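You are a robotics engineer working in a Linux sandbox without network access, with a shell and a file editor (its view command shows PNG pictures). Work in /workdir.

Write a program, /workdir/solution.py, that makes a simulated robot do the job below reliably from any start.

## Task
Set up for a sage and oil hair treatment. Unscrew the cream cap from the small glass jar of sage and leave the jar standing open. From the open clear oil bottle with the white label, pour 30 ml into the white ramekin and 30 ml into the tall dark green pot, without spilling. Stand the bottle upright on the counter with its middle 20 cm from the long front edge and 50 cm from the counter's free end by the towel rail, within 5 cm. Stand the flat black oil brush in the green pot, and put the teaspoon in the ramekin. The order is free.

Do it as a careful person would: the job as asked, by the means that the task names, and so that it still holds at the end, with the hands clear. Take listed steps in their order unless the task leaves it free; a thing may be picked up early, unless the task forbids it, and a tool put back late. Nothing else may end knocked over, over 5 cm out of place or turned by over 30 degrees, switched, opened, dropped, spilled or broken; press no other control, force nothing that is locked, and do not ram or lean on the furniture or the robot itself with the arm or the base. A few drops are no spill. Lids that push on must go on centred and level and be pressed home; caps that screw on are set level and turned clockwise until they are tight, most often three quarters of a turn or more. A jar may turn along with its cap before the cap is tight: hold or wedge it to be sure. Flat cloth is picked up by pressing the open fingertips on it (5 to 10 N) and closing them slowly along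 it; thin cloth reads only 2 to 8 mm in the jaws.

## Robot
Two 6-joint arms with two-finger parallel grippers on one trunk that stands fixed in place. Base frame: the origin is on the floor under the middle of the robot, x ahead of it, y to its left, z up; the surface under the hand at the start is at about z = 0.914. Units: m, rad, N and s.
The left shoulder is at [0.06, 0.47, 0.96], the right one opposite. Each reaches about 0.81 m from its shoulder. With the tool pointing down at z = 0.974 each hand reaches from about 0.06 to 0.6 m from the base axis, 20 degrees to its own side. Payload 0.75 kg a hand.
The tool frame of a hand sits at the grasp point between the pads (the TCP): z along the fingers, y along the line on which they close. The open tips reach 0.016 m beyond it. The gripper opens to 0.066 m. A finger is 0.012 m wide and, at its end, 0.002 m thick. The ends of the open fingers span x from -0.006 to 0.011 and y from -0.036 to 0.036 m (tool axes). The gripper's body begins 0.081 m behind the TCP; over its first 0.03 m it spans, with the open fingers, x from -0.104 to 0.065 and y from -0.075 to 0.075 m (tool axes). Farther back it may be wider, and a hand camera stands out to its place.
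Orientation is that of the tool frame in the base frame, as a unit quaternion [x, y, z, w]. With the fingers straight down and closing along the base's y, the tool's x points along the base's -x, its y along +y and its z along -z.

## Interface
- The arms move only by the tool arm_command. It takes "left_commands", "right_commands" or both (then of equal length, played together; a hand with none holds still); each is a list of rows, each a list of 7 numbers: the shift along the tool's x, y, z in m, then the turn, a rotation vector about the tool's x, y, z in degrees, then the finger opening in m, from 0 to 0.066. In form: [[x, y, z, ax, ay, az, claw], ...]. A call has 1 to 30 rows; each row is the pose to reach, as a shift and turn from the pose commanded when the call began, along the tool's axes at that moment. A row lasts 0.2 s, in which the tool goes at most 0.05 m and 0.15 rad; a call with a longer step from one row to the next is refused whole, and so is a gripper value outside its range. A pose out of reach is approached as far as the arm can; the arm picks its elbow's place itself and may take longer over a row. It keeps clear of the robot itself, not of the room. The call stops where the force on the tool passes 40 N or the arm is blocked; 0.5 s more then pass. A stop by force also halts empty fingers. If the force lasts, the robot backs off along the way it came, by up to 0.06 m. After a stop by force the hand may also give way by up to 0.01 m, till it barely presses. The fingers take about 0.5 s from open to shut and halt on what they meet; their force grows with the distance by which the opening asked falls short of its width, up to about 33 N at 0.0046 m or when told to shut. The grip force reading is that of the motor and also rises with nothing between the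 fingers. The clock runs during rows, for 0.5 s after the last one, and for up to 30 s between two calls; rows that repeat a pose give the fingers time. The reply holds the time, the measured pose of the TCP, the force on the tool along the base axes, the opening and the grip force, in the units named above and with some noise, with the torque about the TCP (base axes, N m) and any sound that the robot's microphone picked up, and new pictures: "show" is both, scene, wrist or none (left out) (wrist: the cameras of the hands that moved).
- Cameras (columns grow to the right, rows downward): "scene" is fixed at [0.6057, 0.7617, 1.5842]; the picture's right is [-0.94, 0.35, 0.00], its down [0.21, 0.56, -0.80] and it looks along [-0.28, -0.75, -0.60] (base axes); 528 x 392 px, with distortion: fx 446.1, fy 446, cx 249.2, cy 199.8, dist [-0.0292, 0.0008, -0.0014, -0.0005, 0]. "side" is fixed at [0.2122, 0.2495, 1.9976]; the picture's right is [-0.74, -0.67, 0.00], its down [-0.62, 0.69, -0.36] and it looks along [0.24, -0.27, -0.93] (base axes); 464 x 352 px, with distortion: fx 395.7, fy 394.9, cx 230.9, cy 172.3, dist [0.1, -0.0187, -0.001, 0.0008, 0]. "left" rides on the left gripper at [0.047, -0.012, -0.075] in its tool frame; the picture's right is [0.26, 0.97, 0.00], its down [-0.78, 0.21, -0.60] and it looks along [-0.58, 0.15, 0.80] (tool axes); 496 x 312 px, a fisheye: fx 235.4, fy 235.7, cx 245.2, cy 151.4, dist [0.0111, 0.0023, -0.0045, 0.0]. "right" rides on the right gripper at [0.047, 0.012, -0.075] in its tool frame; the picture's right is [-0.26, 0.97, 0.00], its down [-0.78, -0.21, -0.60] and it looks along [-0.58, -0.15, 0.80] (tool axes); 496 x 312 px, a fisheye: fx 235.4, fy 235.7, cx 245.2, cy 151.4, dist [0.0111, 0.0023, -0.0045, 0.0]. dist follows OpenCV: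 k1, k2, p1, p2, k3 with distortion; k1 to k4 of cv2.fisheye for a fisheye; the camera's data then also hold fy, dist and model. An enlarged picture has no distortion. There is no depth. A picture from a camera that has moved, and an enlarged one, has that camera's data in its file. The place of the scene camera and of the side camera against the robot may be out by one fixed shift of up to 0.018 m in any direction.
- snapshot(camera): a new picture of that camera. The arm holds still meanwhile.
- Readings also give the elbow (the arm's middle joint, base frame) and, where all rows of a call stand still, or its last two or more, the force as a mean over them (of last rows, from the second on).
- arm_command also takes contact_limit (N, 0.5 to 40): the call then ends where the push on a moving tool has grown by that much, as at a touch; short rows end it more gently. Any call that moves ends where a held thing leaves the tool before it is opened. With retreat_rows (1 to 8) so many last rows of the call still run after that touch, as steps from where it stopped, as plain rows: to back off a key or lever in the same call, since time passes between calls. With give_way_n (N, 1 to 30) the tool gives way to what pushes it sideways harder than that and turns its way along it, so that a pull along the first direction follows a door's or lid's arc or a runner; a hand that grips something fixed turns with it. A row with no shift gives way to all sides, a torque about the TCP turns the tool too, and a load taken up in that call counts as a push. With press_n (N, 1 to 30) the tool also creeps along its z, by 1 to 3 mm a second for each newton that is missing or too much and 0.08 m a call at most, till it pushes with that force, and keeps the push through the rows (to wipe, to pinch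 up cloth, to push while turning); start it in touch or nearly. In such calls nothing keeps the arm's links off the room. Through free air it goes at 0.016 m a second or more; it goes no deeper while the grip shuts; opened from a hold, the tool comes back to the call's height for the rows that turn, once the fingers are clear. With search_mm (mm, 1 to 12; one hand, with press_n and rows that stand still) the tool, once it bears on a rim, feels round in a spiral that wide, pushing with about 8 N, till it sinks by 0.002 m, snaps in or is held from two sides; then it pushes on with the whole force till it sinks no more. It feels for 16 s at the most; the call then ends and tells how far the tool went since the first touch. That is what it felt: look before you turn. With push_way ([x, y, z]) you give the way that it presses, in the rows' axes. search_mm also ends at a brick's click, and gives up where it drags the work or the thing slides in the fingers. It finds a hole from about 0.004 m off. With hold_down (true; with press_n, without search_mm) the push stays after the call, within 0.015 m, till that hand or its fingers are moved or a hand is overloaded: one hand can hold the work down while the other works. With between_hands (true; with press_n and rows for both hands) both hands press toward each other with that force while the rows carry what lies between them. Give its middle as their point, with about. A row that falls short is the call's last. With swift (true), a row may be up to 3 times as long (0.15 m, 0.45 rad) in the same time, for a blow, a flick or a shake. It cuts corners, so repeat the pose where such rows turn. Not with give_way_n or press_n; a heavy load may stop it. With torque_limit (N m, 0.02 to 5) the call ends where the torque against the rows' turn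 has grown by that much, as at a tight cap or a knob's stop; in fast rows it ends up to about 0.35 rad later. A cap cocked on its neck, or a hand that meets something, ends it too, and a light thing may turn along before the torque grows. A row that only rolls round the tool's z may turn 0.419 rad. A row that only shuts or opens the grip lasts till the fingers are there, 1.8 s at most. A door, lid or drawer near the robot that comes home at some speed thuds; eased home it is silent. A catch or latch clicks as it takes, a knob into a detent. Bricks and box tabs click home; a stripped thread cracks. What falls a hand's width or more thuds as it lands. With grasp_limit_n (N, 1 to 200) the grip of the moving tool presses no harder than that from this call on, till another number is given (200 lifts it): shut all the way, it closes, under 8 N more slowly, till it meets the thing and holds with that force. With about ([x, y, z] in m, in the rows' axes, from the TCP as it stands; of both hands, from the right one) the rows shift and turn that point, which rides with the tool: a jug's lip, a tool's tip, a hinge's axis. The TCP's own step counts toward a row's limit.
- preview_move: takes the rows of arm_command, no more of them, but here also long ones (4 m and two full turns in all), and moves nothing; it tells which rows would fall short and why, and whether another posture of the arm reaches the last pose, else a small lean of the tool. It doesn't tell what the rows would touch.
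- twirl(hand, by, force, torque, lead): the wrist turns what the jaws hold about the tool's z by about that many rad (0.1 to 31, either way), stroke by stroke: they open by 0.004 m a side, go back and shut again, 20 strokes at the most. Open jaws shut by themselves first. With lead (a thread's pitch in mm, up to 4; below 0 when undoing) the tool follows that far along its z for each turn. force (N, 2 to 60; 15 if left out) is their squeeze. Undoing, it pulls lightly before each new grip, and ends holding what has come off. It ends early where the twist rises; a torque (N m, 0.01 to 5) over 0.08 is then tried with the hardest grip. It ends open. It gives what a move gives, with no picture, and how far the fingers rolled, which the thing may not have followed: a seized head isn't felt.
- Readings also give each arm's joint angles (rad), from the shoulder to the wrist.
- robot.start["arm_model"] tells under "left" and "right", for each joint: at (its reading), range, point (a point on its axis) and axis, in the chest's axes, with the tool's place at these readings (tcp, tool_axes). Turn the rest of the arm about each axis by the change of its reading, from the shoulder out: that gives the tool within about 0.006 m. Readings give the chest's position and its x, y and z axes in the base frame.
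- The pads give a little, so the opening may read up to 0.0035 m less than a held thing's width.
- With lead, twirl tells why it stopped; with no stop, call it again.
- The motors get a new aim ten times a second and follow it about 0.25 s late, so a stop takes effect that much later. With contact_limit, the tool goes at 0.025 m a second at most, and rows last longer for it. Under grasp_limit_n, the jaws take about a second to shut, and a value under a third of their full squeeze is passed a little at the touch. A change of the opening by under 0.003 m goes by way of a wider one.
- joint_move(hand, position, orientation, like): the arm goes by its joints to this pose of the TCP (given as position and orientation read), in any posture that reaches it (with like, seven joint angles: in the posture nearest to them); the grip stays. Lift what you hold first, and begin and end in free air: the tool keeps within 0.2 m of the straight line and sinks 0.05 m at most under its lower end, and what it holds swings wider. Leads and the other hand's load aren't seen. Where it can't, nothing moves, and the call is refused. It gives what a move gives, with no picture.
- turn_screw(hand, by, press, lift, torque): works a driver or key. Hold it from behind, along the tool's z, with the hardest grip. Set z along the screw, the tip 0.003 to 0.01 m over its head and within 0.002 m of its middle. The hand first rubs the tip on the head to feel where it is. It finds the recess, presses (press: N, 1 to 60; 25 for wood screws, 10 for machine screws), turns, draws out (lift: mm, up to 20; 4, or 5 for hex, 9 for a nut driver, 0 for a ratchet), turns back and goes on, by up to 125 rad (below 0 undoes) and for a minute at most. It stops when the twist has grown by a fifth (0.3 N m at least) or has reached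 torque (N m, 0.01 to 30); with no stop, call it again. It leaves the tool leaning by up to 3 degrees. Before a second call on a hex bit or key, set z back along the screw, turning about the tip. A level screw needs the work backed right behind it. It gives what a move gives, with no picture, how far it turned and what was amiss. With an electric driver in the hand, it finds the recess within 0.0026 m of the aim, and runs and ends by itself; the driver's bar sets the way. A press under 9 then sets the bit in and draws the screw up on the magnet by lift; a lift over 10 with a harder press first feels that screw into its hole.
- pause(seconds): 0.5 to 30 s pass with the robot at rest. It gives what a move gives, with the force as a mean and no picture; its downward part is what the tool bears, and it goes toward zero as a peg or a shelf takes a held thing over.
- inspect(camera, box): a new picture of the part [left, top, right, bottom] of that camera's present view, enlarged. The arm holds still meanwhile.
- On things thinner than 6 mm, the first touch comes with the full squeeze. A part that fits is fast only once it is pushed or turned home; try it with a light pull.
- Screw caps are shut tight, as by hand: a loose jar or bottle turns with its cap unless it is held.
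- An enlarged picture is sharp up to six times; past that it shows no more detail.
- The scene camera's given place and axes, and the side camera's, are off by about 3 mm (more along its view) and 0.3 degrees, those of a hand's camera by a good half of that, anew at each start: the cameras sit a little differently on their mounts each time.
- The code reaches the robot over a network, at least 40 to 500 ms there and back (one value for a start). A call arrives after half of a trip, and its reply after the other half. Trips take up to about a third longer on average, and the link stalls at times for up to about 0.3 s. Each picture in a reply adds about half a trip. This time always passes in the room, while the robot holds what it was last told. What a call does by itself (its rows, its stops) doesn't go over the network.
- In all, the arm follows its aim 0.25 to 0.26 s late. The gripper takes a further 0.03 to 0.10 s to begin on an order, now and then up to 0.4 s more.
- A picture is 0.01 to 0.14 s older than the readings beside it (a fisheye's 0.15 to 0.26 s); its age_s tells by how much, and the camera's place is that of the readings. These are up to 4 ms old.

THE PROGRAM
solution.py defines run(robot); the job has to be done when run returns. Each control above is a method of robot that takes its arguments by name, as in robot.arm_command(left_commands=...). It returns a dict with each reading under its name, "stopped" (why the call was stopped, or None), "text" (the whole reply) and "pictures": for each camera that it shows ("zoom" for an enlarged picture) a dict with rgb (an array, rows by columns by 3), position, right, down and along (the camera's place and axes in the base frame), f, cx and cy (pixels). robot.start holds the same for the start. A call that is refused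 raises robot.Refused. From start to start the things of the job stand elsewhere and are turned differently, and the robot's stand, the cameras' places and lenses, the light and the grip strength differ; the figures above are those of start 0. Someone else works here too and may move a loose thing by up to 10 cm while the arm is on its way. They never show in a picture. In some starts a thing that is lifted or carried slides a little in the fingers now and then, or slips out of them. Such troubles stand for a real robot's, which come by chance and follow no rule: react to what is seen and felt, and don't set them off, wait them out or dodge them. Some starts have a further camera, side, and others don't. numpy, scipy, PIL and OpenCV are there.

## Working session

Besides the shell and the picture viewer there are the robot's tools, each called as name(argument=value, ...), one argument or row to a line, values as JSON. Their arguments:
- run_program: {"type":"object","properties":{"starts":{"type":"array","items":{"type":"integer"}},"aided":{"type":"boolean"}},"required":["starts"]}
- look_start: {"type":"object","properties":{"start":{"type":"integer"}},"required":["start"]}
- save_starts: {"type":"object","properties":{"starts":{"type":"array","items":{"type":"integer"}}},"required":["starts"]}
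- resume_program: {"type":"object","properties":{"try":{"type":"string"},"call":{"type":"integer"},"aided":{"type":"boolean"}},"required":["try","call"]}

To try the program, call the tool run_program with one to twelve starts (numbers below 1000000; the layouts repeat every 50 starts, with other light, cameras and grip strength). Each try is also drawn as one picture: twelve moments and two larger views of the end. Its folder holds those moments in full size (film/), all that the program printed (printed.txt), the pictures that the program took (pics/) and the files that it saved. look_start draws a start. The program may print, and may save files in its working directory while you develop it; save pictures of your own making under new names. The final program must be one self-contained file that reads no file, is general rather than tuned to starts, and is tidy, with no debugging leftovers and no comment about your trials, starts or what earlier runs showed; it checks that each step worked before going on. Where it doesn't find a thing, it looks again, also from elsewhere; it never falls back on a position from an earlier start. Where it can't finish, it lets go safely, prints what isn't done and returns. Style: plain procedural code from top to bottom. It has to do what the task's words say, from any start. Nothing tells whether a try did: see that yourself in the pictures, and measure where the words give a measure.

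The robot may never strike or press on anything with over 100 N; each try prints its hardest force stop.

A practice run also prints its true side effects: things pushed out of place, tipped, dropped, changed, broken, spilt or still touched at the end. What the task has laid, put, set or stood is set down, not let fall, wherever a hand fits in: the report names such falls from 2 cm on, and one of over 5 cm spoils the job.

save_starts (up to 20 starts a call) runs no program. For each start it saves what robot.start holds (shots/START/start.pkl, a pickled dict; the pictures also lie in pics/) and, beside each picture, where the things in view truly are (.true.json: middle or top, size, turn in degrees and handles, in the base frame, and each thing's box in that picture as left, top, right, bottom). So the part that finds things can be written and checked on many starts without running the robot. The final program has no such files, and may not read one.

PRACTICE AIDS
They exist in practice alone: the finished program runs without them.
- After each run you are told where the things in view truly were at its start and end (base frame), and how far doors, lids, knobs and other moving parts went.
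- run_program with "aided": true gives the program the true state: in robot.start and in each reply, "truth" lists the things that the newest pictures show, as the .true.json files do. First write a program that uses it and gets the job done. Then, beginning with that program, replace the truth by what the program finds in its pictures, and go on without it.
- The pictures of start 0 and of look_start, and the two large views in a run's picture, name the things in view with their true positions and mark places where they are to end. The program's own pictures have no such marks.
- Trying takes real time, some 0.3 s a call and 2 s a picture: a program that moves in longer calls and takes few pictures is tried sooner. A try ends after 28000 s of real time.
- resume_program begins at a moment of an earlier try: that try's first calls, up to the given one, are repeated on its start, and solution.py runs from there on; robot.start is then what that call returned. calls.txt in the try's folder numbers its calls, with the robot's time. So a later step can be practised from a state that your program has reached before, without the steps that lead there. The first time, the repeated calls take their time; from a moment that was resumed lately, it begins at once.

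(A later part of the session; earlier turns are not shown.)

View /workdir/v/a.png

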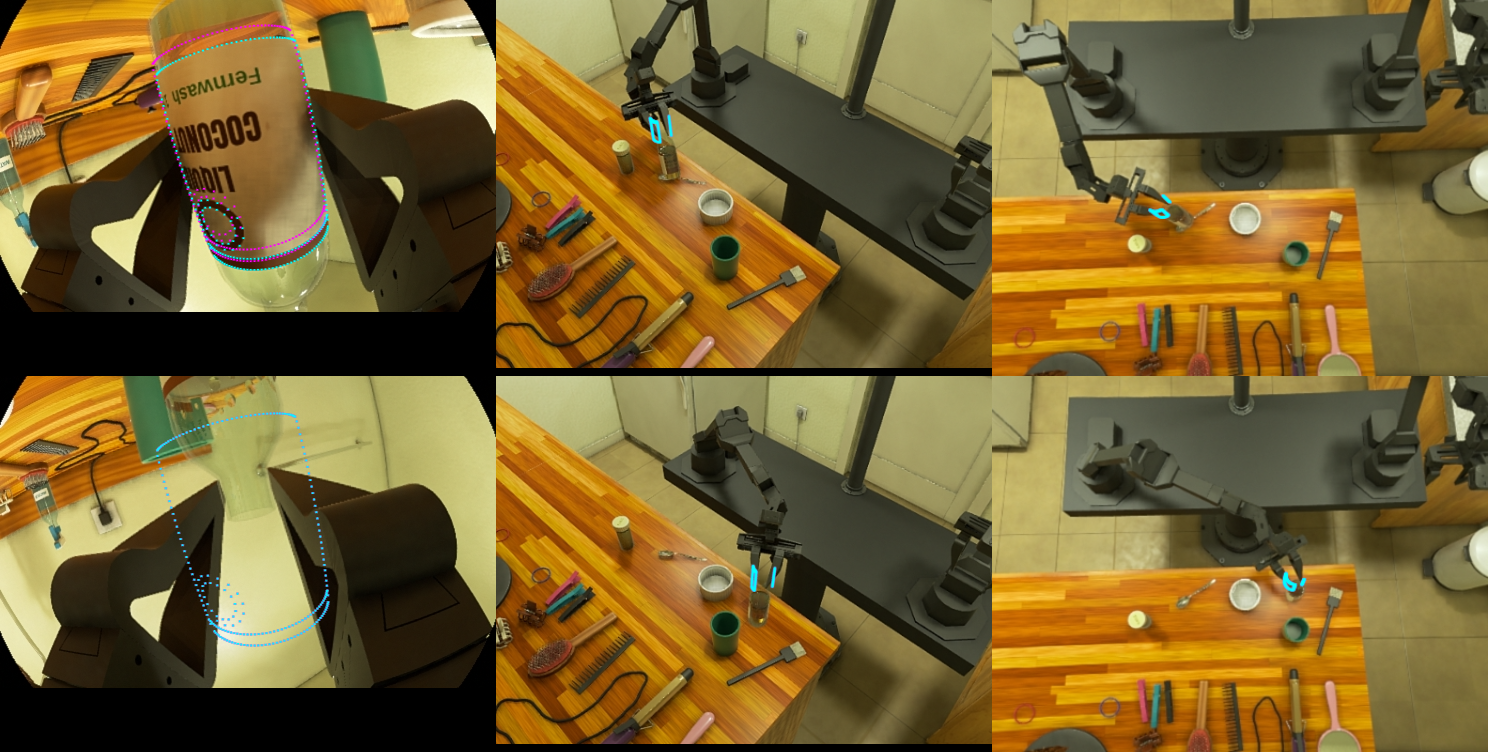

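```bash
cd /workdir; wc -l src/*.py; cat src/a_geom.py src/b_move.py
```

```text
  298 src/a_geom.py
  157 src/b_move.py
  236 src/c_see.py
  329 src/d_find.py
  176 src/e_oil.py
  230 src/f_look.py
  554 src/g_task.py
 1980 total
"""Sets up a sage and oil hair treatment with two arms."""
from types import SimpleNamespace

import cv2
import numpy as np
from scipy.optimize import least_squares
from scipy.sparse.csgraph import dijkstra
from scipy.spatial.transform import Rotation

S = SimpleNamespace()
HANDS = ("right", "left")
OTHER = {"right": "left", "left": "right"}
VESSELS = ("ramekin", "pot")
COUNTER = 0.914
OPEN = 0.066
UP = np.array([0.0, 0.0, 1.0])


class GiveUp(Exception):
    """A step cannot be finished."""


# ---------------------------------------------------------------- geometry

def spin(axis, angle):
    """Poses that turn by the given angles about the x (0), y (1) or z (2) axis."""
    angle = np.asarray(angle, float)
    out = np.zeros(angle.shape + (4, 4))
    i, j = (axis + 1) % 3, (axis + 2) % 3
    out[..., axis, axis] = out[..., 3, 3] = 1
    out[..., i, i] = out[..., j, j] = np.cos(angle)
    out[..., j, i] = np.sin(angle)
    out[..., i, j] = -np.sin(angle)
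    return out


def shift(x, y=None, z=None):
    vector = np.asarray(x, float) if y is None else np.stack(np.broadcast_arrays(x, y, z), -1)
    out = np.zeros(vector.shape[:-1] + (4, 4)) + np.eye(4)
    out[..., :3, 3] = vector
    return out


def twist(vector):
    """The pose with this shift (first three numbers) and rotation vector (last three)."""
    out = shift(vector[:3])
    out[:3, :3] = Rotation.from_rotvec(vector[3:]).as_matrix()
    return out


def untwist(pose):
    return np.r_[pose[:3, 3], Rotation.from_matrix(pose[:3, :3]).as_rotvec()]


def apply(pose, points):
    return np.asarray(points) @ np.swapaxes(pose[..., :3, :3], -1, -2) + pose[..., None, :3, 3]


def combos(*values):
    return [v.ravel() for v in np.meshgrid(*values, indexing="ij")]


def wrap(angle):
    return (angle + np.pi) % (2 * np.pi) - np.pi


inv = np.linalg.inv
norm = np.linalg.norm
rad = np.radians
LEVEL_TOOL = spin(1, np.pi / 2)


def aim(yaw, pitch, roll=0.0):
    """Tool orientation: heading, pitch below the horizon and roll about the fingers."""
    return spin(2, yaw) @ spin(1, pitch) @ spin(0, roll) @ LEVEL_TOOL


# ---------------------------------------------------------------- arm model

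SHOULDER = {"left": np.array([0.06, 0.47, 0.96]), "right": np.array([0.06, -0.47, 0.96])}
JOINT_SIGN = {"left": np.array([-1, 1, 1, -1, 1, -1]), "right": np.ones(6)}
UPPER_ARM, FOREARM, HAND_LENGTH = (0.0596, 0.0, 0.3), 0.3, 0.1997
LOWEST = np.array([-3.05, -1.81, 0.04, -3.05, -1.83, -3.05])
HIGHEST = np.array([3.05, 1.22, 3.10, 3.05, 2.19, 3.05])
READY = rad([0, -35, 100, 0, 100, 0])


def links(origin, q):
    """Poses of the elbow, the wrist and the tool at the joint angles q."""
    q = np.asarray(q)
    elbow = shift(origin) @ spin(2, q[..., 0]) @ spin(1, q[..., 1]) @ shift(UPPER_ARM)
    wrist = elbow @ spin(1, q[..., 2] - np.pi / 2) @ shift(FOREARM, 0, 0) @ spin(0, q[..., 3])
    tool = wrist @ spin(1, q[..., 4]) @ spin(0, q[..., 5]) @ shift(HAND_LENGTH, 0, 0) @ LEVEL_TOOL
    return elbow, wrist, tool


def solve_links(origin, pose):
    """Both wrist postures (first axis) that give the tool poses; NaN where out of reach."""
    w = pose[..., :3, 3] - HAND_LENGTH * pose[..., :3, 2] - origin
    a, b, d = norm(UPPER_ARM), FOREARM, norm(w, axis=-1)
    with np.errstate(invalid="ignore"):
        rise = np.arctan2(w[..., 2], norm(w[..., :2], axis=-1)) + np.arccos((a * a + d * d - b * b) / (2 * a * d))
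        dip = np.pi - np.arccos((a * a + b * b - d * d) / (2 * a * b)) - rise
    q1 = np.arctan2(w[..., 1], w[..., 0])
    q2 = np.pi / 2 - rise - np.arctan2(UPPER_ARM[0], UPPER_ARM[2])
    rest = spin(1, -dip) @ spin(2, -q1) @ pose @ LEVEL_TOOL.T
    bend = np.arccos(np.clip(rest[..., 0, 0], -1, 1))
    return np.stack([np.stack([q1, q2, dip - q2 + np.pi / 2, np.arctan2(s * rest[..., 1, 0], -s * rest[..., 2, 0]),
                               s * bend, np.arctan2(s * rest[..., 0, 1], s * rest[..., 0, 2])], -1) for s in (1, -1)])


def joints(hand):
    return np.array(S.reply[hand + "_joint angles"])[[0, 1, 3, 4, 5, 6]] * JOINT_SIGN[hand]


def read_pose(hand):
    pose = shift(S.reply[hand + "_position"])
    pose[:3, :3] = Rotation.from_quat(S.reply[hand + "_orientation"]).as_matrix()
    return pose


def true_links(hand, q):
    """Where the links truly are at the readings q, by the calibration."""
    error = S.error[hand]
    return links(SHOULDER[hand] + error[6:], q + error[:6])


def tool_pose(hand, q=None):
    return true_links(hand, joints(hand) if q is None else q)[2]


def postures(hand, pose):
    """The readings, for both wrist postures, at which the tool truly has these poses."""
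    error = S.error[hand]
    return solve_links(SHOULDER[hand] + error[6:], pose) - error[:6]


def nearest(options, like):
    return options[np.nan_to_num(np.abs(options - like).sum(-1), nan=99).argmin()]


def within_limits(q, margin=rad(5)):
    return ((q > LOWEST + margin) & (q < HIGHEST - margin)).all(-1) & (q[..., 2] > rad(20) + margin)


def strain(q):
    """How awkward postures are: stretched, close to a joint's end or with a straight wrist."""
    near_end = np.maximum(0, 1 - np.minimum(q - LOWEST, HIGHEST - q) / rad(25))
    stretched = np.maximum(0, (rad(50) - q[..., 2]) / rad(20))
    straight = np.maximum(0, 1 - np.abs(q[..., 4]) / rad(22))
    cost = (near_end ** 2).sum(-1) + stretched ** 2 + 2 * straight ** 2 + 0.2 * np.maximum(0, np.abs(q[..., 3]) - 1.6)
    return np.where(within_limits(q), cost, np.inf)


# ---------------------------------------------------------------- room to move

BODY_BALLS = np.array([(x, y, -0.088, 0.019) for x in (-0.007, 0.007) for y in np.linspace(-0.062, 0.062, 6)]
                      + [(0.052, y, -0.082, 0.014) for y in (-0.012, 0.012)]
                      + [(x, y, z, 0.017) for x, z in ((-0.098, -0.11), (-0.075, -0.123)) for y in (-0.009, 0.009)]
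                      + [(0.005, 0, -0.11, 0.028), (-0.025, 0, -0.115, 0.026), (-0.05, 0, -0.125, 0.018),
                         (0, 0, -0.16, 0.038), (0, 0, -0.2, 0.038)])
FOREARM_BALLS = np.array([(-d, 0, 0.005, 0.042) for d in (0.05, 0.1, 0.16, 0.23, 0.3)])
UPPER_ARM_BALLS = np.array([(0, 0, 0, 0.068), (-0.05, 0, 0, 0.068)] + [(-0.06, 0, -0.04 * k, 0.045) for k in range(1, 9)])


def finger_balls(gap):
    """Balls (x, y, z, radius in the tool frame) that cover the fingers."""
    stations = ((0.014, 0.002, 0.0, 0.002), (0.002, 0.005, 0.001, 0.004), (-0.012, 0.008, 0.002, 0.007),
                (-0.03, 0.013, 0.003, 0.011), (-0.05, 0.019, 0.005, 0.013), (-0.068, 0.009, 0.005, 0.013))
    return np.array([(0.001 + x, side * (gap / 2 + inner + radius), z, radius) for side in (-1, 1)
                     for z, half_width, inner, radius in stations for x in (-half_width, half_width)])


def arm_balls(hand, q, gap, load=None):
    """Centres and radii of the balls that cover the forearm, the hand and its load (name, pose in the tool)."""
    _, wrist, tool = true_links(hand, q)
    balls = np.vstack([BODY_BALLS, finger_balls(gap)] + ([placed_balls(*load)] if load else []))
    centres = np.concatenate([apply(wrist, FOREARM_BALLS[:, :3]), apply(tool, balls[:, :3])], -2)
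    return centres, np.r_[FOREARM_BALLS[:, 3], balls[:, 3]]


def room_clearance(centres, radii, excused):
    """The least distance of the balls from the counter, the things on it and the clutter at its back.

    `excused` tells, for a thing or the counter, which of the balls may touch it.
    """
    x, y, z = np.moveaxis(centres - COUNTER * UP, -1, 0)
    free = np.minimum(np.minimum(S.edge + 0.43 - x, np.maximum(S.edge + 0.31 - x, z - 0.04)), z + 0.04)
    free = np.minimum(free, np.maximum(z, np.maximum(S.edge - x, y - S.end)) + excused.get("counter", 0))
    for name in S.place:
        for px, py, radius, top in posts(name):
            side, over = np.hypot(x - px, y - py) - radius, z - top
            distance = np.hypot(np.maximum(side, 0), np.maximum(over, 0)) + np.minimum(np.maximum(side, over), 0)
            free = np.minimum(free, distance + excused.get(name, 0))
    return (free - radii).min(-1)


def clearance(hand, q, gap, load=None, touch=()):
    """The room round the arm at the readings q. Its load may touch what `touch` names; its fingers too, but no vessel."""
    centres, radii = arm_balls(hand, q, gap, load)
    past_body = np.arange(len(radii)) - len(FOREARM_BALLS) - len(BODY_BALLS)
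    free = room_clearance(centres, radii, {name: past_body >= (name in VESSELS) * len(finger_balls(gap)) for name in touch})
    others, other_radii = arm_balls(OTHER[hand], joints(OTHER[hand]), OPEN)
    for other, radius in zip(others[::3], other_radii[::3]):
        free = np.minimum(free, (norm(centres - other, axis=-1) - radii).min(-1) - radius - 0.015)
    return free


def rate_postures(hand, poses, gap, load=None, touch=()):
    """The cost of each option, which is a run of tool poses, in both wrist postures, and the readings for them."""
    q = postures(hand, poses)
    cost = strain(q).max(-1) + 4 * np.maximum(0, np.abs(np.diff(q, axis=-2)).max((-1, -2), initial=0) - 0.6)
    cost += 0.05 * np.abs(q[..., 0, :] - joints(hand)).sum(-1)
    usable = cost < 10
    room = clearance(hand, q[usable], gap, load, touch).min(-1)
    cost[usable] += np.where(room > 0.002, (np.maximum(0, 0.025 - room) / 0.01) ** 2, np.inf)
    cost[~usable] = np.inf
    return cost, q


def cheaper(cost, q):
    return cost.min(0), np.where((cost[0] <= cost[1])[:, None, None], q[0], q[1])


def rate(*arguments):
    return cheaper(*rate_postures(*arguments))


def between(qa, qb, step=0.04):
    """Postures from qa to qb. While the wrist passes through straight, the other joints rest."""
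    corners = [qa, qb]
    if qa[4] * qb[4] < 0:
        middle = qa + (qb - qa) * qa[4] / (qa[4] - qb[4])
        corners[1:1] = [middle + np.eye(6)[4] * np.clip(q[4], -0.25, 0.25) for q in (qa, qb)]
    return np.vstack([np.linspace(a, b, int(np.abs(b - a) @ [1, 1, 1, 0.5, 0.5, 0.3] / step) + 2)
                      for a, b in zip(corners, corners[1:])])


def find_route(hand, start, goal, gap, load=None, margin=0.025):
    """Joint waypoints from start to goal that keep clear of the room and keep a round load nearly upright."""
    upright = load[1][:3, 2] if load and load[0] in ROUND else None
    ends = np.array([start, goal])
    end_poses = tool_pose(hand, ends)
    end_room = clearance(hand, ends, gap, load)

    def fits(q):
        poses = tool_pose(hand, q)
        away = norm(poses[:, None, :3, 3] - end_poses[:, :3, 3], axis=-1)
        need = np.minimum(margin, (end_room - 0.003 + 0.15 * away).min(-1))
        good = (clearance(hand, q, gap, load) > need) & (q[:, 2] > min(rad(32), ends[:, 2].min()) - 0.01)
        if upright is not None:
            good &= poses[:, 2, :3] @ upright > min(np.cos(rad(30)), (end_poses[:, 2, :3] @ upright).min() - 0.05)
        return good

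    if fits(between(start, goal)).all():
        return [goal]
    random = np.random.default_rng(0)
    for count, spread in ((150, 0.04), (300, 0.07), (600, 0.1)):
        mix = np.clip(random.uniform(-0.3, 1.3, (count, 1)), 0, 1)
        poses = tool_pose(hand, start + (mix if upright is None else mix.round()) * (goal - start))
        places = end_poses[0, :3, 3] + mix * (end_poses[1, :3, 3] - end_poses[0, :3, 3])
        places += random.normal(0, spread, (count, 3)) * [1, 1, 0] + random.uniform(0, 3 * spread, (count, 1)) * UP
        poses = spin(2, random.normal(0, 8 * spread, count)) @ poses @ spin(1, random.normal(0, 0.15, count))
        poses[:, :3, 3] = places
        nodes = postures(hand, poses).reshape(-1, 6)
        nodes = nodes[within_limits(nodes) & (np.abs(nodes[:, 4]) > 0.25)]
        nodes = np.vstack([ends, nodes[fits(nodes)]])
        cost = norm((nodes[:, None] - nodes) * [1, 1, 1, 0.4, 0.5, 0.25], axis=-1) + 0.08
        checked = set()
        for _ in range(3 * count):
            lengths, before = dijkstra(cost, indices=0, return_predecessors=True)
            if np.isinf(lengths[1]):
                break
            route = [1]
            while route[0]:
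                route.insert(0, before[route[0]])
            for a, b in zip(route, route[1:]):
                if (a, b) not in checked and not fits(between(nodes[a], nodes[b])).all():
                    cost[a, b] = cost[b, a] = np.inf
                    break
                checked.add((a, b))
            else:
                return list(nodes[route[1:]])
    return None


def straight(hand, q, pose, step=0.006):
    """Joint waypoints that take the tool from the readings q along a straight line to the pose."""
    first = tool_pose(hand, q)
    change = untwist(inv(first) @ pose)
    count = int(max(norm(change[:3]) / step, norm(change[3:]) / (8 * step))) + 1
    path = []
    for k in range(1, count + 1):
        q = nearest(postures(hand, first @ twist(change * k / count)), q)
        if not within_limits(q, 0):
            raise GiveUp("a straight move is out of reach")
        path.append(q)
    return path


# ---------------------------------------------------------------- moving

DEAD_BAND = rad([0.1, 0.8, 0.45, 0.05, 0.15, 0.1])


def call(control, **arguments):
    reply = getattr(S.robot, control)(**arguments)
    if "left_position" in reply:
        S.reply = reply
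    return reply


def sag(q):
    """How far the joints rest from their command under the arm's own weight."""
    elbow, wrist, _ = links(np.zeros(3), q)
    reach = norm(elbow[:2, 3]) * np.sign(q[1] + 0.2) + 0.9 * norm(wrist[:2, 3])
    return rad([0, 1.9 * reach, 0.1, 0, 0.4 * np.cos(q[1] + q[2] + q[4] - np.pi / 2), 0])


def restart_command(hand):
    """The robot has made the measured pose its commanded one."""
    S.command[hand] = joints(hand)
    S.pull[hand] = np.clip(sag(joints(hand)) / DEAD_BAND, -1, 1)


def send(hand, commands, claw, **options):
    """Sends joint commands as tool rows. Tells whether they all ran as asked."""
    S.claw[hand] = claw
    poses = [links(SHOULDER[hand], S.command[hand])[2]]
    rows = []
    for command in commands:
        last = rows[-1] if rows else S.command[hand]
        change = untwist(inv(poses[-1]) @ links(SHOULDER[hand], command)[2])
        for part in np.linspace(last, command, int(max(norm(change[:3]) / 0.042, norm(change[3:]) / 0.125)) + 2)[1:]:
            rows.append(part)
            poses.append(links(SHOULDER[hand], part)[2])
    for first in range(0, len(rows), 30):
        steps = [untwist(inv(poses[first]) @ pose) for pose in poses[first + 1:first + 31]]
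        for last, step in zip(steps, steps[1:]):
            if last[3:] @ step[3:] < -1:
                step[3:] *= 1 - 2 * np.pi / norm(step[3:])
        table = [[*map(float, step[:3]), *map(float, np.degrees(step[3:])), float(claw)] for step in steps]
        reply = call("arm_command", **{hand + "_commands": table}, **options)
        if reply["stopped"] or "out of reach" in reply["text"]:
            restart_command(hand)
            return False
        S.command[hand] = rows[first + len(steps) - 1]
    return True


def follow(hand, path, claw=None, **options):
    """Leads the joints through the readings in path, making up for their sag and friction."""
    here = joints(hand)
    lead = S.command[hand] - here + sag(here) - S.pull[hand] * DEAD_BAND
    commands = []
    for q in [here] * (len(path) > 1) + list(path):
        step = (path[0] if q is here else q) - here
        S.pull[hand] = np.where(np.abs(step) > rad(0.03), np.sign(step), S.pull[hand])
        commands.append(q + lead - sag(q) + S.pull[hand] * DEAD_BAND)
        here = q
    return send(hand, commands, S.claw[hand] if claw is None else claw, **options)


def settle(hand, goal, tolerance=0.0012, rounds=6):
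    """Corrects the joints until the tool is where the readings `goal` put it."""
    for _ in range(rounds):
        here = joints(hand)
        miss = untwist(inv(tool_pose(hand, goal)) @ tool_pose(hand))
        if norm(miss[:3]) < tolerance and norm(miss[3:]) < 6 * tolerance:
            return True
        wanted = np.where(np.abs(goal - here) > tolerance * np.array([1, 1, 1.3, 2.5, 2.5, 2.5]), goal, here)
        follow(hand, [wanted])
        stuck = (wanted != here) & (np.abs(joints(hand) - here) < 0.3 * np.abs(wanted - here))
        S.pull[hand] = S.pull[hand] * np.where(stuck, 0.7, 1)
    return norm(untwist(inv(tool_pose(hand, goal)) @ tool_pose(hand))[:3]) < 4 * tolerance


def paced(hand, start, route, speed):
    """The route as one posture per row, at about this tool speed and eased at its ends."""
    fine = np.vstack([between(a, b, 0.01) for a, b in zip([start] + route, route)])
    poses = tool_pose(hand, fine)
    turns = norm(np.diff(poses[:, :3, :3], axis=0), axis=(1, 2)) / np.sqrt(2)
    effort = np.maximum.reduce([norm(np.diff(poses[:, :3, 3], axis=0), axis=1), 0.3 * turns,
                                0.2 * np.abs(np.diff(fine, axis=0)).max(1)])
    along = np.r_[0, np.cumsum(effort + 1e-9)]
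    count = int(along[-1] / (0.2 * speed)) + 3
    pace = np.minimum(np.minimum(np.arange(1, count + 1), np.arange(count, 0, -1)), 3)
    marks = along[-1] * np.cumsum(pace) / pace.sum()
    return list(np.stack([np.interp(marks, along, column) for column in fine.T], -1))


def travel(hand, goal, claw=None, tolerance=0.004):
    """Takes the arm through free space to the readings `goal`."""
    gap = S.reply[hand + "_finger_gap"] if claw is None else claw
    load = S.held.get(hand)
    for attempt in range(4):
        route = find_route(hand, joints(hand), goal, gap, load)
        if route is None:
            raise GiveUp(f"the {hand} arm finds no free way")
        done = follow(hand, paced(hand, joints(hand), route, (0.13 if load else 0.18) / (1 + attempt)), claw)
        check_grip(hand)
        if done:
            settle(hand, goal, tolerance)
            if np.abs(joints(hand) - goal).max() < rad(6):
                return
    raise GiveUp(f"the {hand} arm is held up")


def glide(hand, pose, step=0.008, tolerance=0.0015, rounds=6):
    """Moves the tool in a straight line to the pose."""
    for _ in range(3):
        path = straight(hand, joints(hand), pose, step)
        done = follow(hand, path)
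        check_grip(hand)
        if done:
            return settle(hand, path[-1], tolerance, rounds)
    return False


def touch_down(hand, pose):
    """Lowers the tool from just above the pose in small steps, until something bears it."""
    glide(hand, shift(0, 0, 0.01) @ pose, step=0.004, rounds=3)
    stalls = 0
    for _ in range(12):
        before = tool_pose(hand)
        follow(hand, straight(hand, joints(hand), shift(0, 0, -0.003) @ before))
        height = tool_pose(hand)[2, 3]
        stalls = stalls + 1 if before[2, 3] - height < 0.001 else 0
        if stalls > 2 or (stalls and S.reply[hand + "_contact_force"][2] > 11) or height < pose[2, 3] - 0.012:
            return


def roll_to(hand, angle, speed=35):
    """Turns the last joint alone to this reading, at so many degrees a second."""
    for _ in range(3):
        here = joints(hand)
        steps = np.linspace(0, angle - here[5], int(abs(angle - here[5]) / rad(speed) / 0.2) + 2)[1:]
        done = follow(hand, list(here + np.outer(steps, np.eye(6)[5])))
        check_grip(hand)
        if done:
            return


def fingers(hand, claw):
    for _ in range(3):
        if send(hand, [S.command[hand]] * 2, claw):
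            break
    return S.reply[hand + "_finger_gap"]


def check_grip(hand):
    if hand in S.held and S.reply[hand + "_finger_gap"] < 0.35 * WIDTH[S.held[hand][0]]:
        name, grip = S.held.pop(hand)
        S.lost[name] = tool_pose(hand) @ grip
        raise GiveUp(f"the {name} slipped out of the fingers")
```

```bash
cd /workdir; cat src/g_task.py | head -420
```

```text
# ---------------------------------------------------------------- picking up and putting down

OPENING = {"bottle": OPEN, "jar": OPEN, "open jar": OPEN, "cap": OPEN, "brush": 0.034, "spoon": 0.03}
BACK_OFF = shift(0, 0, np.array([-0.07, -0.035, 0.0]))
CIRCLE = np.arange(24) * np.pi / 12


def handle_grasps(places):
    """Tool poses, in a flat thing's frame, with the fingertips on the counter at these places along its handle."""
    x, yaw, lean = combos(places, [0, np.pi], rad(np.arange(-48, 49, 12)))
    poses = shift(x, 0, 0.006 * np.abs(np.sin(lean)) - 0.001) @ aim(yaw, np.pi / 2 + lean) @ shift(0, 0, -0.016)
    return poses, 40 * np.abs(x - places[0]) + 0.3 * yaw + 2.5 * lean ** 2


# For each thing: tool poses in its frame, and their costs.
GRASPS = {
    "bottle": (np.r_[shift(0, 0, 0.05) @ aim(np.arange(36) * np.pi / 18, rad(22)) @ shift(0, 0, 0.006),
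                     shift(0, 0, 0.078) @ aim(CIRCLE, rad(45)) @ shift(0, 0, 0.003)], np.repeat([0, 4], [36, 24])),
    "jar": (shift(0, 0, 0.093) @ aim(*combos(CIRCLE, rad([80, 65, 50]))), 0),
    "open jar": (shift(0, 0, 0.078) @ aim(*combos(CIRCLE, rad([80, 65, 50]))), 0),
    "spoon": handle_grasps((-0.04, -0.054, -0.02, 0.005)),
    "brush": handle_grasps((-0.04, -0.06, -0.085, -0.005, 0.03)),
}


def reach(hand, plan, look, claw=None):
    """Goes to the start of the plan's cheapest option and looks, until what it sees leaves that option the best."""
    look_over()
    for looks in range(6):
        cost, q = plan()
        miss = np.nan_to_num(inv(tool_pose(hand)) @ tool_pose(hand, q[:, 0]) - np.eye(4), nan=1)
        here = (norm(miss[:, :3, 3], axis=1) < 0.018) & (norm(miss[:, :3, :3], axis=(1, 2)) < 0.2) & (looks > 0)
        best = (cost - 1.5 * here).argmin()
        if np.isinf(cost[best]):
            raise GiveUp(f"the {hand} hand has no room or reach")
        if here[best]:
            return best, q[best]
        travel(hand, q[best, 0], claw)
        look()
    raise GiveUp("the things keep moving")


def rate_grasps(hand, name, poses, grasps, way_in=BACK_OFF):
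    """The cost of each grasp (last axis) of the thing at each of the poses, and the postures."""
    tools = poses[..., None, :, :] @ grasps
    runs = np.concatenate([tools.reshape(-1, 1, 4, 4) @ way_in, shift(0, 0, 0.03) @ tools.reshape(-1, 1, 4, 4)], 1)
    cost, q = rate(hand, runs, OPENING[name], None, (name, "counter"))
    return cost.reshape(tools.shape[:-2]), q


def grasp(hand, name, grasps, extra=lambda: 0, way_in=BACK_OFF):
    """Shuts the fingers on the thing with the best of the grasps. Gives the thing's pose in the tool frame."""
    def plan():
        cost, q = rate_grasps(hand, name, S.place[name], grasps, way_in)
        return cost + extra(), q

    best, _ = reach(hand, plan, lambda: look_at(name, hand), OPENING[name])
    target = S.place[name] @ grasps[best]
    glide(hand, target @ way_in[0], tolerance=0.005)
    glide(hand, target @ shift(0, 0, -0.018 if name in FLAT else -0.04))
    look_at(name, hand)
    moved = (S.place[name] @ grasps[best] - target)[:3, 3]
    if norm(moved) > 0.012:
        raise GiveUp(f"the {name} has been moved")
    target = shift(moved) @ target
    if name in FLAT:
        touch_down(hand, target)
    else:
        glide(hand, target @ shift(0, 0, -0.03), rounds=2)
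        glide(hand, target, step=0.004, tolerance=0.003, rounds=1)
    short = (inv(tool_pose(hand)) @ target)[:3, 3] * [1, 0, 1]
    if not 0.5 * WIDTH[name] < fingers(hand, 0) < WIDTH[name] + 0.006:
        raise GiveUp(f"the fingers missed the {name}")
    return shift(short) @ inv(target) @ S.place[name]


def pick(hand, name, suits=lambda grips: 0):
    """Picks the thing up and lifts it a little. suits gives the cost of going on with each pose in the tool frame."""
    grasps, awkward = GRASPS[name]
    S.held[hand] = (name, grasp(hand, name, grasps, lambda: awkward + suits(inv(grasps))))
    S.origin.setdefault(name, S.place.pop(name))
    glide(hand, shift(0, 0, 0.03) @ tool_pose(hand), step=0.005, tolerance=0.005)
    look_in_hand(hand)


def pick_cost(hand, name, poses, suits=lambda grips: 0):
    grasps, awkward = GRASPS[name]
    extra = awkward + suits(inv(grasps)) + np.zeros(len(grasps))
    usable = extra < 20
    return (rate_grasps(hand, name, poses, grasps[usable])[0] + extra[usable]).min(-1, initial=np.inf)


def rate_put(hand, load, targets, rise=0.03, touch=("counter",)):
    """The cost of lowering the load to each target from above and of drawing the open hand back."""
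    tools = (targets @ inv(load[1]))[:, None]
    cost, q = rate_postures(hand, shift(0, 0, np.array([rise, rise / 2, 0])) @ tools, WIDTH[load[0]], load, touch)
    usable = np.isfinite(cost).any(0)
    cost[:, usable] += rate_postures(hand, tools[usable] @ BACK_OFF[::-1], OPENING[load[0]], None, touch)[0]
    return cheaper(cost / 2, q)


def hover(hand, options, rise=0.03, into=None):
    """Brings the load over the best of the targets that options() gives with their costs. Gives the tool's pose for it."""
    def plan():
        targets, extra = options()
        cost, q = rate_put(hand, S.held[hand], targets, rise, ("counter", into))
        return cost + extra, q

    def look():
        picture = look_in_hand(hand)
        if into is None:
            look_over()
        else:
            check_place(into, [picture])

    best, _ = reach(hand, plan, look)
    target = options()[0][best] @ inv(S.held[hand][1])
    glide(hand, shift(0, 0, rise) @ target)
    return target


def let_go(hand, claw):
    """Opens the fingers and draws them straight back, as far as the arm allows."""
    fingers(hand, claw)
    for distance in (0.07, 0.05, 0.03):
        pose = tool_pose(hand) @ shift(0, 0, -distance)
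        if within_limits(nearest(postures(hand, pose), joints(hand)), rad(1)):
            glide(hand, pose, tolerance=0.01)
            return


def release(hand):
    name, grip = S.held.pop(hand)
    pose = tool_pose(hand) @ grip
    if name in ROUND:
        pose = shift(*pose[:2, 3], COUNTER) @ spin(2, np.arctan2(pose[1, 0], pose[0, 0]))
    S.place[name] = pose
    let_go(hand, OPENING[name])


def put_down(hand, options):
    touch_down(hand, hover(hand, options))
    release(hand)


def standing_on(spots):
    """Poses of a thing on each of the spots, turned every way."""
    return (shift(spots)[:, None] @ spin(2, CIRCLE)).reshape(-1, 4, 4)


def set_aside(hand, taker=None, suits=lambda grips: 0):
    """Sets the held thing down on a free spot close by; with a taker, so that this hand can pick it up well."""
    name = S.held[hand][0]
    x, y = combos(S.edge + np.arange(0.06, 0.26, 0.03), S.end - np.arange(0.08, 0.9, 0.03))
    spots = np.stack([x, y, np.full(len(x), COUNTER)], -1)
    spots = spots[room_clearance(spots[:, None] + 0.005 * UP, np.zeros(1), {"counter": 1}) > 0.035]
    if "jar" in S.origin:
        spots = spots[norm(spots - S.origin["jar"][:3, 3], axis=1) > 0.08]
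    far = norm(spots - tool_pose(hand)[:3, 3], axis=1)
    for user in {hand, taker or hand}:
        far += 10 * np.maximum(0, norm(spots - SHOULDER[user], axis=1) - (0.55 if name in FLAT else 0.66))
    found, costs = np.zeros((0, 4, 4)), np.zeros(0)
    for batch in np.array_split(np.argsort(far), 5):
        targets, cost = standing_on(spots[batch]), np.repeat(far[batch], len(CIRCLE))
        putting = rate_put(hand, S.held[hand], targets)[0]
        usable = (putting < 8) & (apply(targets, body_balls(name)[:, :3])[..., 0].min(1) > S.edge + 0.02)
        if taker and usable.any():
            cost[usable] += pick_cost(taker, name, targets[usable], suits)
        found, costs = np.r_[found, targets[usable]], np.r_[costs, cost[usable]]
        if (cost + putting)[usable].min(initial=np.inf) < 3:
            break
    best = np.argsort(costs)[:150]
    if not np.isfinite(costs).any():
        raise GiveUp(f"there is no room to set the {name} down")
    put_down(hand, lambda: (found[best], costs[best]))


def fetch(hand, name, suits=lambda grips: 0):
    """Gets the thing into this hand in a way that suits, if need be by setting it down elsewhere first."""
    for _ in range(6):
        if S.held:
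            holder = next(iter(S.held))
            if holder == hand and np.min(suits(S.held[hand][1][None])) < 9:
                return
            set_aside(holder, hand, suits)
            if holder != hand:
                park(holder)
            continue
        need(name)
        cost = {taker: pick_cost(taker, name, S.place[name]) for taker in HANDS}
        if pick_cost(hand, name, S.place[name], suits) < min(cost.values()) + np.min(suits(inv(GRASPS[name][0]))) + 4:
            pick(hand, name, suits)
        else:
            pick(min(HANDS, key=lambda taker: cost[taker] + (taker != hand)), name)
    raise GiveUp(f"the {name} cannot be taken as needed")


# ---------------------------------------------------------------- the oil

PORTION, SHORTFALL = 30.0, 1.5
SPOUT = np.array([(0, 0, BOTTLE_TOP + 0.008)])


def pouring_cost(grips):
    """The fingers should be nearly level, and their camera see the label's marks and, through its gap, the oil."""
    angle, steep = np.degrees(window_angle(grips)), grips[..., 2, 2] < -0.55
    return 30 * steep + S.label_known * np.interp(angle, [12, 20, 32, 45, 55, 75, 85, 92, 96], [11, 6, 3, 0.6, 0, 0, 1.5, 6, 11])


def roll_for(tool, grip, tilt, side):
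    """The roll of the wrist, to this side, that gives the bottle the tilt."""
    up, axis = tool[..., 2, :3], grip[:3, 2]
    along, across = up[..., :2] @ axis[:2], up[..., 1] * axis[0] - up[..., 0] * axis[1]
    swing = np.arccos(np.clip((np.cos(tilt) - up[..., 2] * axis[2]) / np.hypot(along, across), -1, 1))
    return np.arctan2(across, along) + side * swing


def pour_options(hand, name, grip, tilt):
    """Places beside the vessel from which a roll of the wrist alone brings the bottle's mouth over it."""
    turn, side, lift = combos(rad(np.arange(-70, 71, 10)), [-1, 1], [0.0, 0.015, 0.03])
    vessel = S.place[name][:3, 3]
    ahead = inv(grip)[:3, 2]
    tools = spin(2, heading(hand, vessel) + turn - np.arctan2(ahead[1], ahead[0])) @ inv(grip)
    roll = roll_for(tools, grip, tilt, side)
    tipped = tools @ spin(2, roll) @ grip
    lip = apply(tipped, SPOUT)[:, 0]
    tools = shift(vessel + np.outer(HEIGHT[name] + 0.036 + lift, UP) - lip) @ tools
    runs = tools[:, None] @ shift(0, 0, -0.06 * np.eye(8)[0]) @ spin(2, np.outer(roll, np.r_[0, np.linspace(0, 1.03, 7)]))
    cost, q = rate(hand, runs, WIDTH["bottle"], ("bottle", grip))
    return cost + 100 * lift, q


def pouring_hand(name):
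    grip = inv(GRASPS["bottle"][0][0])
    cost = {hand: pour_options(hand, name, grip, rad(90))[0].min() for hand in HANDS}
    return min(HANDS, key=lambda hand: cost[hand] + 3 * (hand != next(iter(S.held), "right")))


def mouth_miss(hand, name, side):
    """How far from the vessel's middle a roll of the wrist would bring the oil down."""
    tool, grip = tool_pose(hand), S.held[hand][1]
    tipped = tool @ spin(2, roll_for(tool, grip, tilt_for(10), side)) @ grip
    return norm((apply(tipped, SPOUT)[0] - S.place[name][:3, 3])[:2])


def tip(hand, amount, side):
    """Rolls the bottle over until about this amount has run out, and back. Gives its tilt and the time it had it."""
    upright = joints(hand)[5] + roll_for(tool_pose(hand), S.held[hand][1], 0.0, 0)
    for short, speed in ((rad(9), 35), (0, 9)):
        roll_to(hand, joints(hand)[5] + roll_for(tool_pose(hand), S.held[hand][1], tilt_for(amount) - short, side), speed)
    tilt, times = np.arccos((tool_pose(hand) @ S.held[hand][1])[2, 2]), np.arange(0.5, 8, 0.1)
    seconds = times[np.abs(outflow(tilt + S.tilt_error, times) - amount).argmin()]
    call("pause", seconds=float(seconds))
    roll_to(hand, upright)
    call("pause", seconds=2.0)
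    return tilt, seconds


def pour_some(hand, name, amount, side):
    """Pours about this amount, reads from the level how much it was and learns from that. Gives the hand's picture."""
    S.filling, before = name, S.oil
    tilt, seconds = tip(hand, amount, side)
    errors = S.tilt_error + rad(np.linspace(-2, 2, 201))
    amounts = outflow(tilt + errors, seconds)
    picture = look_in_hand(hand)
    read_oil(hand, picture, before - amounts[-1] - 2, before - amounts[0] + 2)
    gone = before - S.oil
    S.tilt_error = errors[np.argmin(((amounts - gone) / (0.8 + 0.08 * gone)) ** 2 + ((errors - errors[100]) / rad(0.3)) ** 2)]
    return picture


def pour(name):
    """Pours the portion in ever smaller goes."""
    def look():
        check_place(name, [look_in_hand(hand)])

    if S.poured[name] > PORTION - SHORTFALL:
        return
    need(name)
    hand = pouring_hand(name)
    fetch(hand, "bottle", pouring_cost)
    side = None
    for _ in range(16):
        missing = PORTION - S.poured[name]
        if side is None or mouth_miss(hand, name, side) > 0.008:
            tilt = tilt_for(missing) if S.oil else rad(86)
            _, q = reach(hand, lambda: pour_options(hand, name, S.held[hand][1], tilt), look)
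            glide(hand, tool_pose(hand, q[1]), tolerance=0.002)
            side, picture = np.sign(q[-1, 5] - q[1, 5]), look_in_hand(hand)
            read_oil(hand, picture, *((S.oil - (35 if S.filling else 6), S.oil + 6) if S.oil else (95, 145)))
        else:
            picture = pour_some(hand, name, 0.6 * (missing + 1), side)
        if S.poured[name] > PORTION - SHORTFALL:
            return
        check_place(name, [picture])
    raise GiveUp("the oil does not run as it should")


def bottle_goal():
    return np.array([S.edge + 0.2, S.end - 0.5, COUNTER])


def near_goal(goal, turns):
    """Poses of a thing at and round its goal, turned by these angles, and their costs."""
    x, y, turn = combos(np.arange(-2, 3) * 0.0125, np.arange(-2, 3) * 0.0125, turns)
    off = np.hypot(x, y)
    return (shift(x, y, 0) @ goal @ spin(2, turn))[off < 0.03], (off[off < 0.03] / 0.012) ** 2


def stand_bottle():
    targets, cost = near_goal(shift(bottle_goal()), CIRCLE)
    for _ in range(3):
        if "bottle" in S.place:
            check_place("bottle")
            if norm(S.place["bottle"][:3, 3] - bottle_goal()) < 0.037:
                return
        hand = next(iter(S.held), "right")
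        if hand == "left" and (rate_put(hand, S.held[hand], targets)[0] + cost).min() > 5:
            hand = "right"
        fetch(hand, "bottle")
        put_down(hand, lambda: (targets, cost))
        park(hand)
    raise GiveUp("the bottle does not stay at its place")


# ---------------------------------------------------------------- the spoon and the brush

def spoon_targets():
    """The bowl on the ramekin's floor near the far wall and the handle just over the rim, with each pose's cost."""
    yaw, roll = combos(np.arange(18) * np.pi / 9, rad([0, -20, 20, -38, 38, -55, 55]))
    bowl = shift(S.place["ramekin"][:3, 3]) @ spin(2, yaw) @ shift(0.008, 0, 0.024)
    return bowl @ spin(1, rad(30)) @ spin(0, roll) @ shift(-0.046, 0, -0.009), 2.5 * roll ** 2


def brush_targets():
    """The bristles on the pot's floor and the handle leaning toward the rim, with each pose's cost."""
    yaw, lean = combos(np.arange(24) * np.pi / 12, [1, -1])
    foot = shift(S.place["pot"][:3, 3]) @ spin(2, yaw) @ shift(0.007 * lean, 0, 0.012)
    return foot @ spin(1, np.pi / 2 - lean * rad(11)) @ shift(-0.1, 0, -0.004), 0.3 * (lean < 0)


def put_costs(hand, name, targets, rise=0.03, into=None):
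    """The function that gives, for poses of the thing in the tool frame, the cost of putting it on the best target."""
    poses, extra = targets
    touch = ("counter", into, name)
    return lambda grips: (np.array([(rate_put(hand, (name, grip), poses, rise, touch)[0] + extra).min() for grip in grips])
                          + (name == "brush") * sight_cost(grips))


def enters_pot(hand, pose):
    """Tells whether the brush's bristles are seen over the pot's opening, and again inside it after a first dip."""
    for dip in (0.0, 0.035):
        glide(hand, shift(0, 0, -dip) @ pose, step=0.006, tolerance=0.003)
        seen = see_bristles(hand, hand_picture(hand))
        end = apply(tool_pose(hand) @ S.held[hand][1], [(BRUSH_END, 0, 0.005)])[0]
        if not seen or norm((end - S.place["pot"][:3, 3])[:2]) > 0.016 + 0.2 * dip:
            glide(hand, pose, tolerance=0.005)
            return False
    return True


def put_into(hand, vessel, targets, rise):
    for _ in range(3):
        target = hover(hand, targets, rise, vessel)
        if vessel != "pot" or enters_pot(hand, shift(0, 0, rise) @ target):
            break
    else:
        raise GiveUp("the brush does not find the pot's opening")
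    glide(hand, shift(0, 0, 0.012) @ target, rounds=3)
    glide(hand, target, step=0.004, rounds=0)
    pressed = tool_pose(hand)[2, 3] - target[2, 3] - 0.003
    if pressed > 0.002:
        glide(hand, shift(0, 0, pressed) @ tool_pose(hand), rounds=0)
    release(hand)


def stow(name, vessel, targets, rise):
    """Puts the spoon in the ramekin or the brush in the pot."""
    if name not in S.stowed:
        need(name, vessel)
        suits = {hand: put_costs(hand, name, targets(), rise, vessel) for hand in HANDS}
        hand = min(HANDS, key=lambda hand: min(pick_cost(hand, name, S.place[name], suits[hand]),
                                               5 + suits[hand](inv(GRASPS[name][0])).min()))
        fetch(hand, name, suits[hand])
        put_into(hand, vessel, targets, rise)
        S.stowed.add(name)
        park(hand)
    pictures = close_ups(S.place[vessel])
    track(vessel, pictures)
    pose, clearness = leaning_in(name, vessel, pictures)
    if clearness < LEANING_CLEAR[name] + 0.18:
        pictures += look_down_on(S.place[vessel])
        pose, clearness = leaning_in(name, vessel, pictures)
        fallen = find(name, pictures, S.place[vessel], CLEAR[name] + 0.15)
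        if fallen is not None:
            S.place[name] = fallen
            S.stowed.remove(name)
        if fallen is not None or clearness < LEANING_CLEAR[name]:
            raise GiveUp(f"the {name} is not seen in the {vessel}")
    S.place[name] = pose


# ---------------------------------------------------------------- the jar

JAR_HOLDS = shift(0, 0, 0.04) @ aim(np.arange(72) * np.pi / 36, 0) @ shift(0, 0, 0.004)
CAP_GRASPS = shift(0, 0, 0.101) @ aim(CIRCLE, np.pi / 2)
CAP_WAY_IN = shift(0, 0, np.array([-0.04, 0.0]))


def rate_workplace(poses):
    """The cost of holding the jar level from beyond the counter's edge with the left hand, and of turning its cap."""
    return (rate_grasps("left", "jar", poses, JAR_HOLDS)[0].min(-1)
            + rate_grasps("right", "jar", poses, CAP_GRASPS, CAP_WAY_IN)[0].min(-1))


def unscrew():
    """The right hand turns the cap stroke by stroke and tries to lift it, until it comes and the jar stays."""
    def lift():
```

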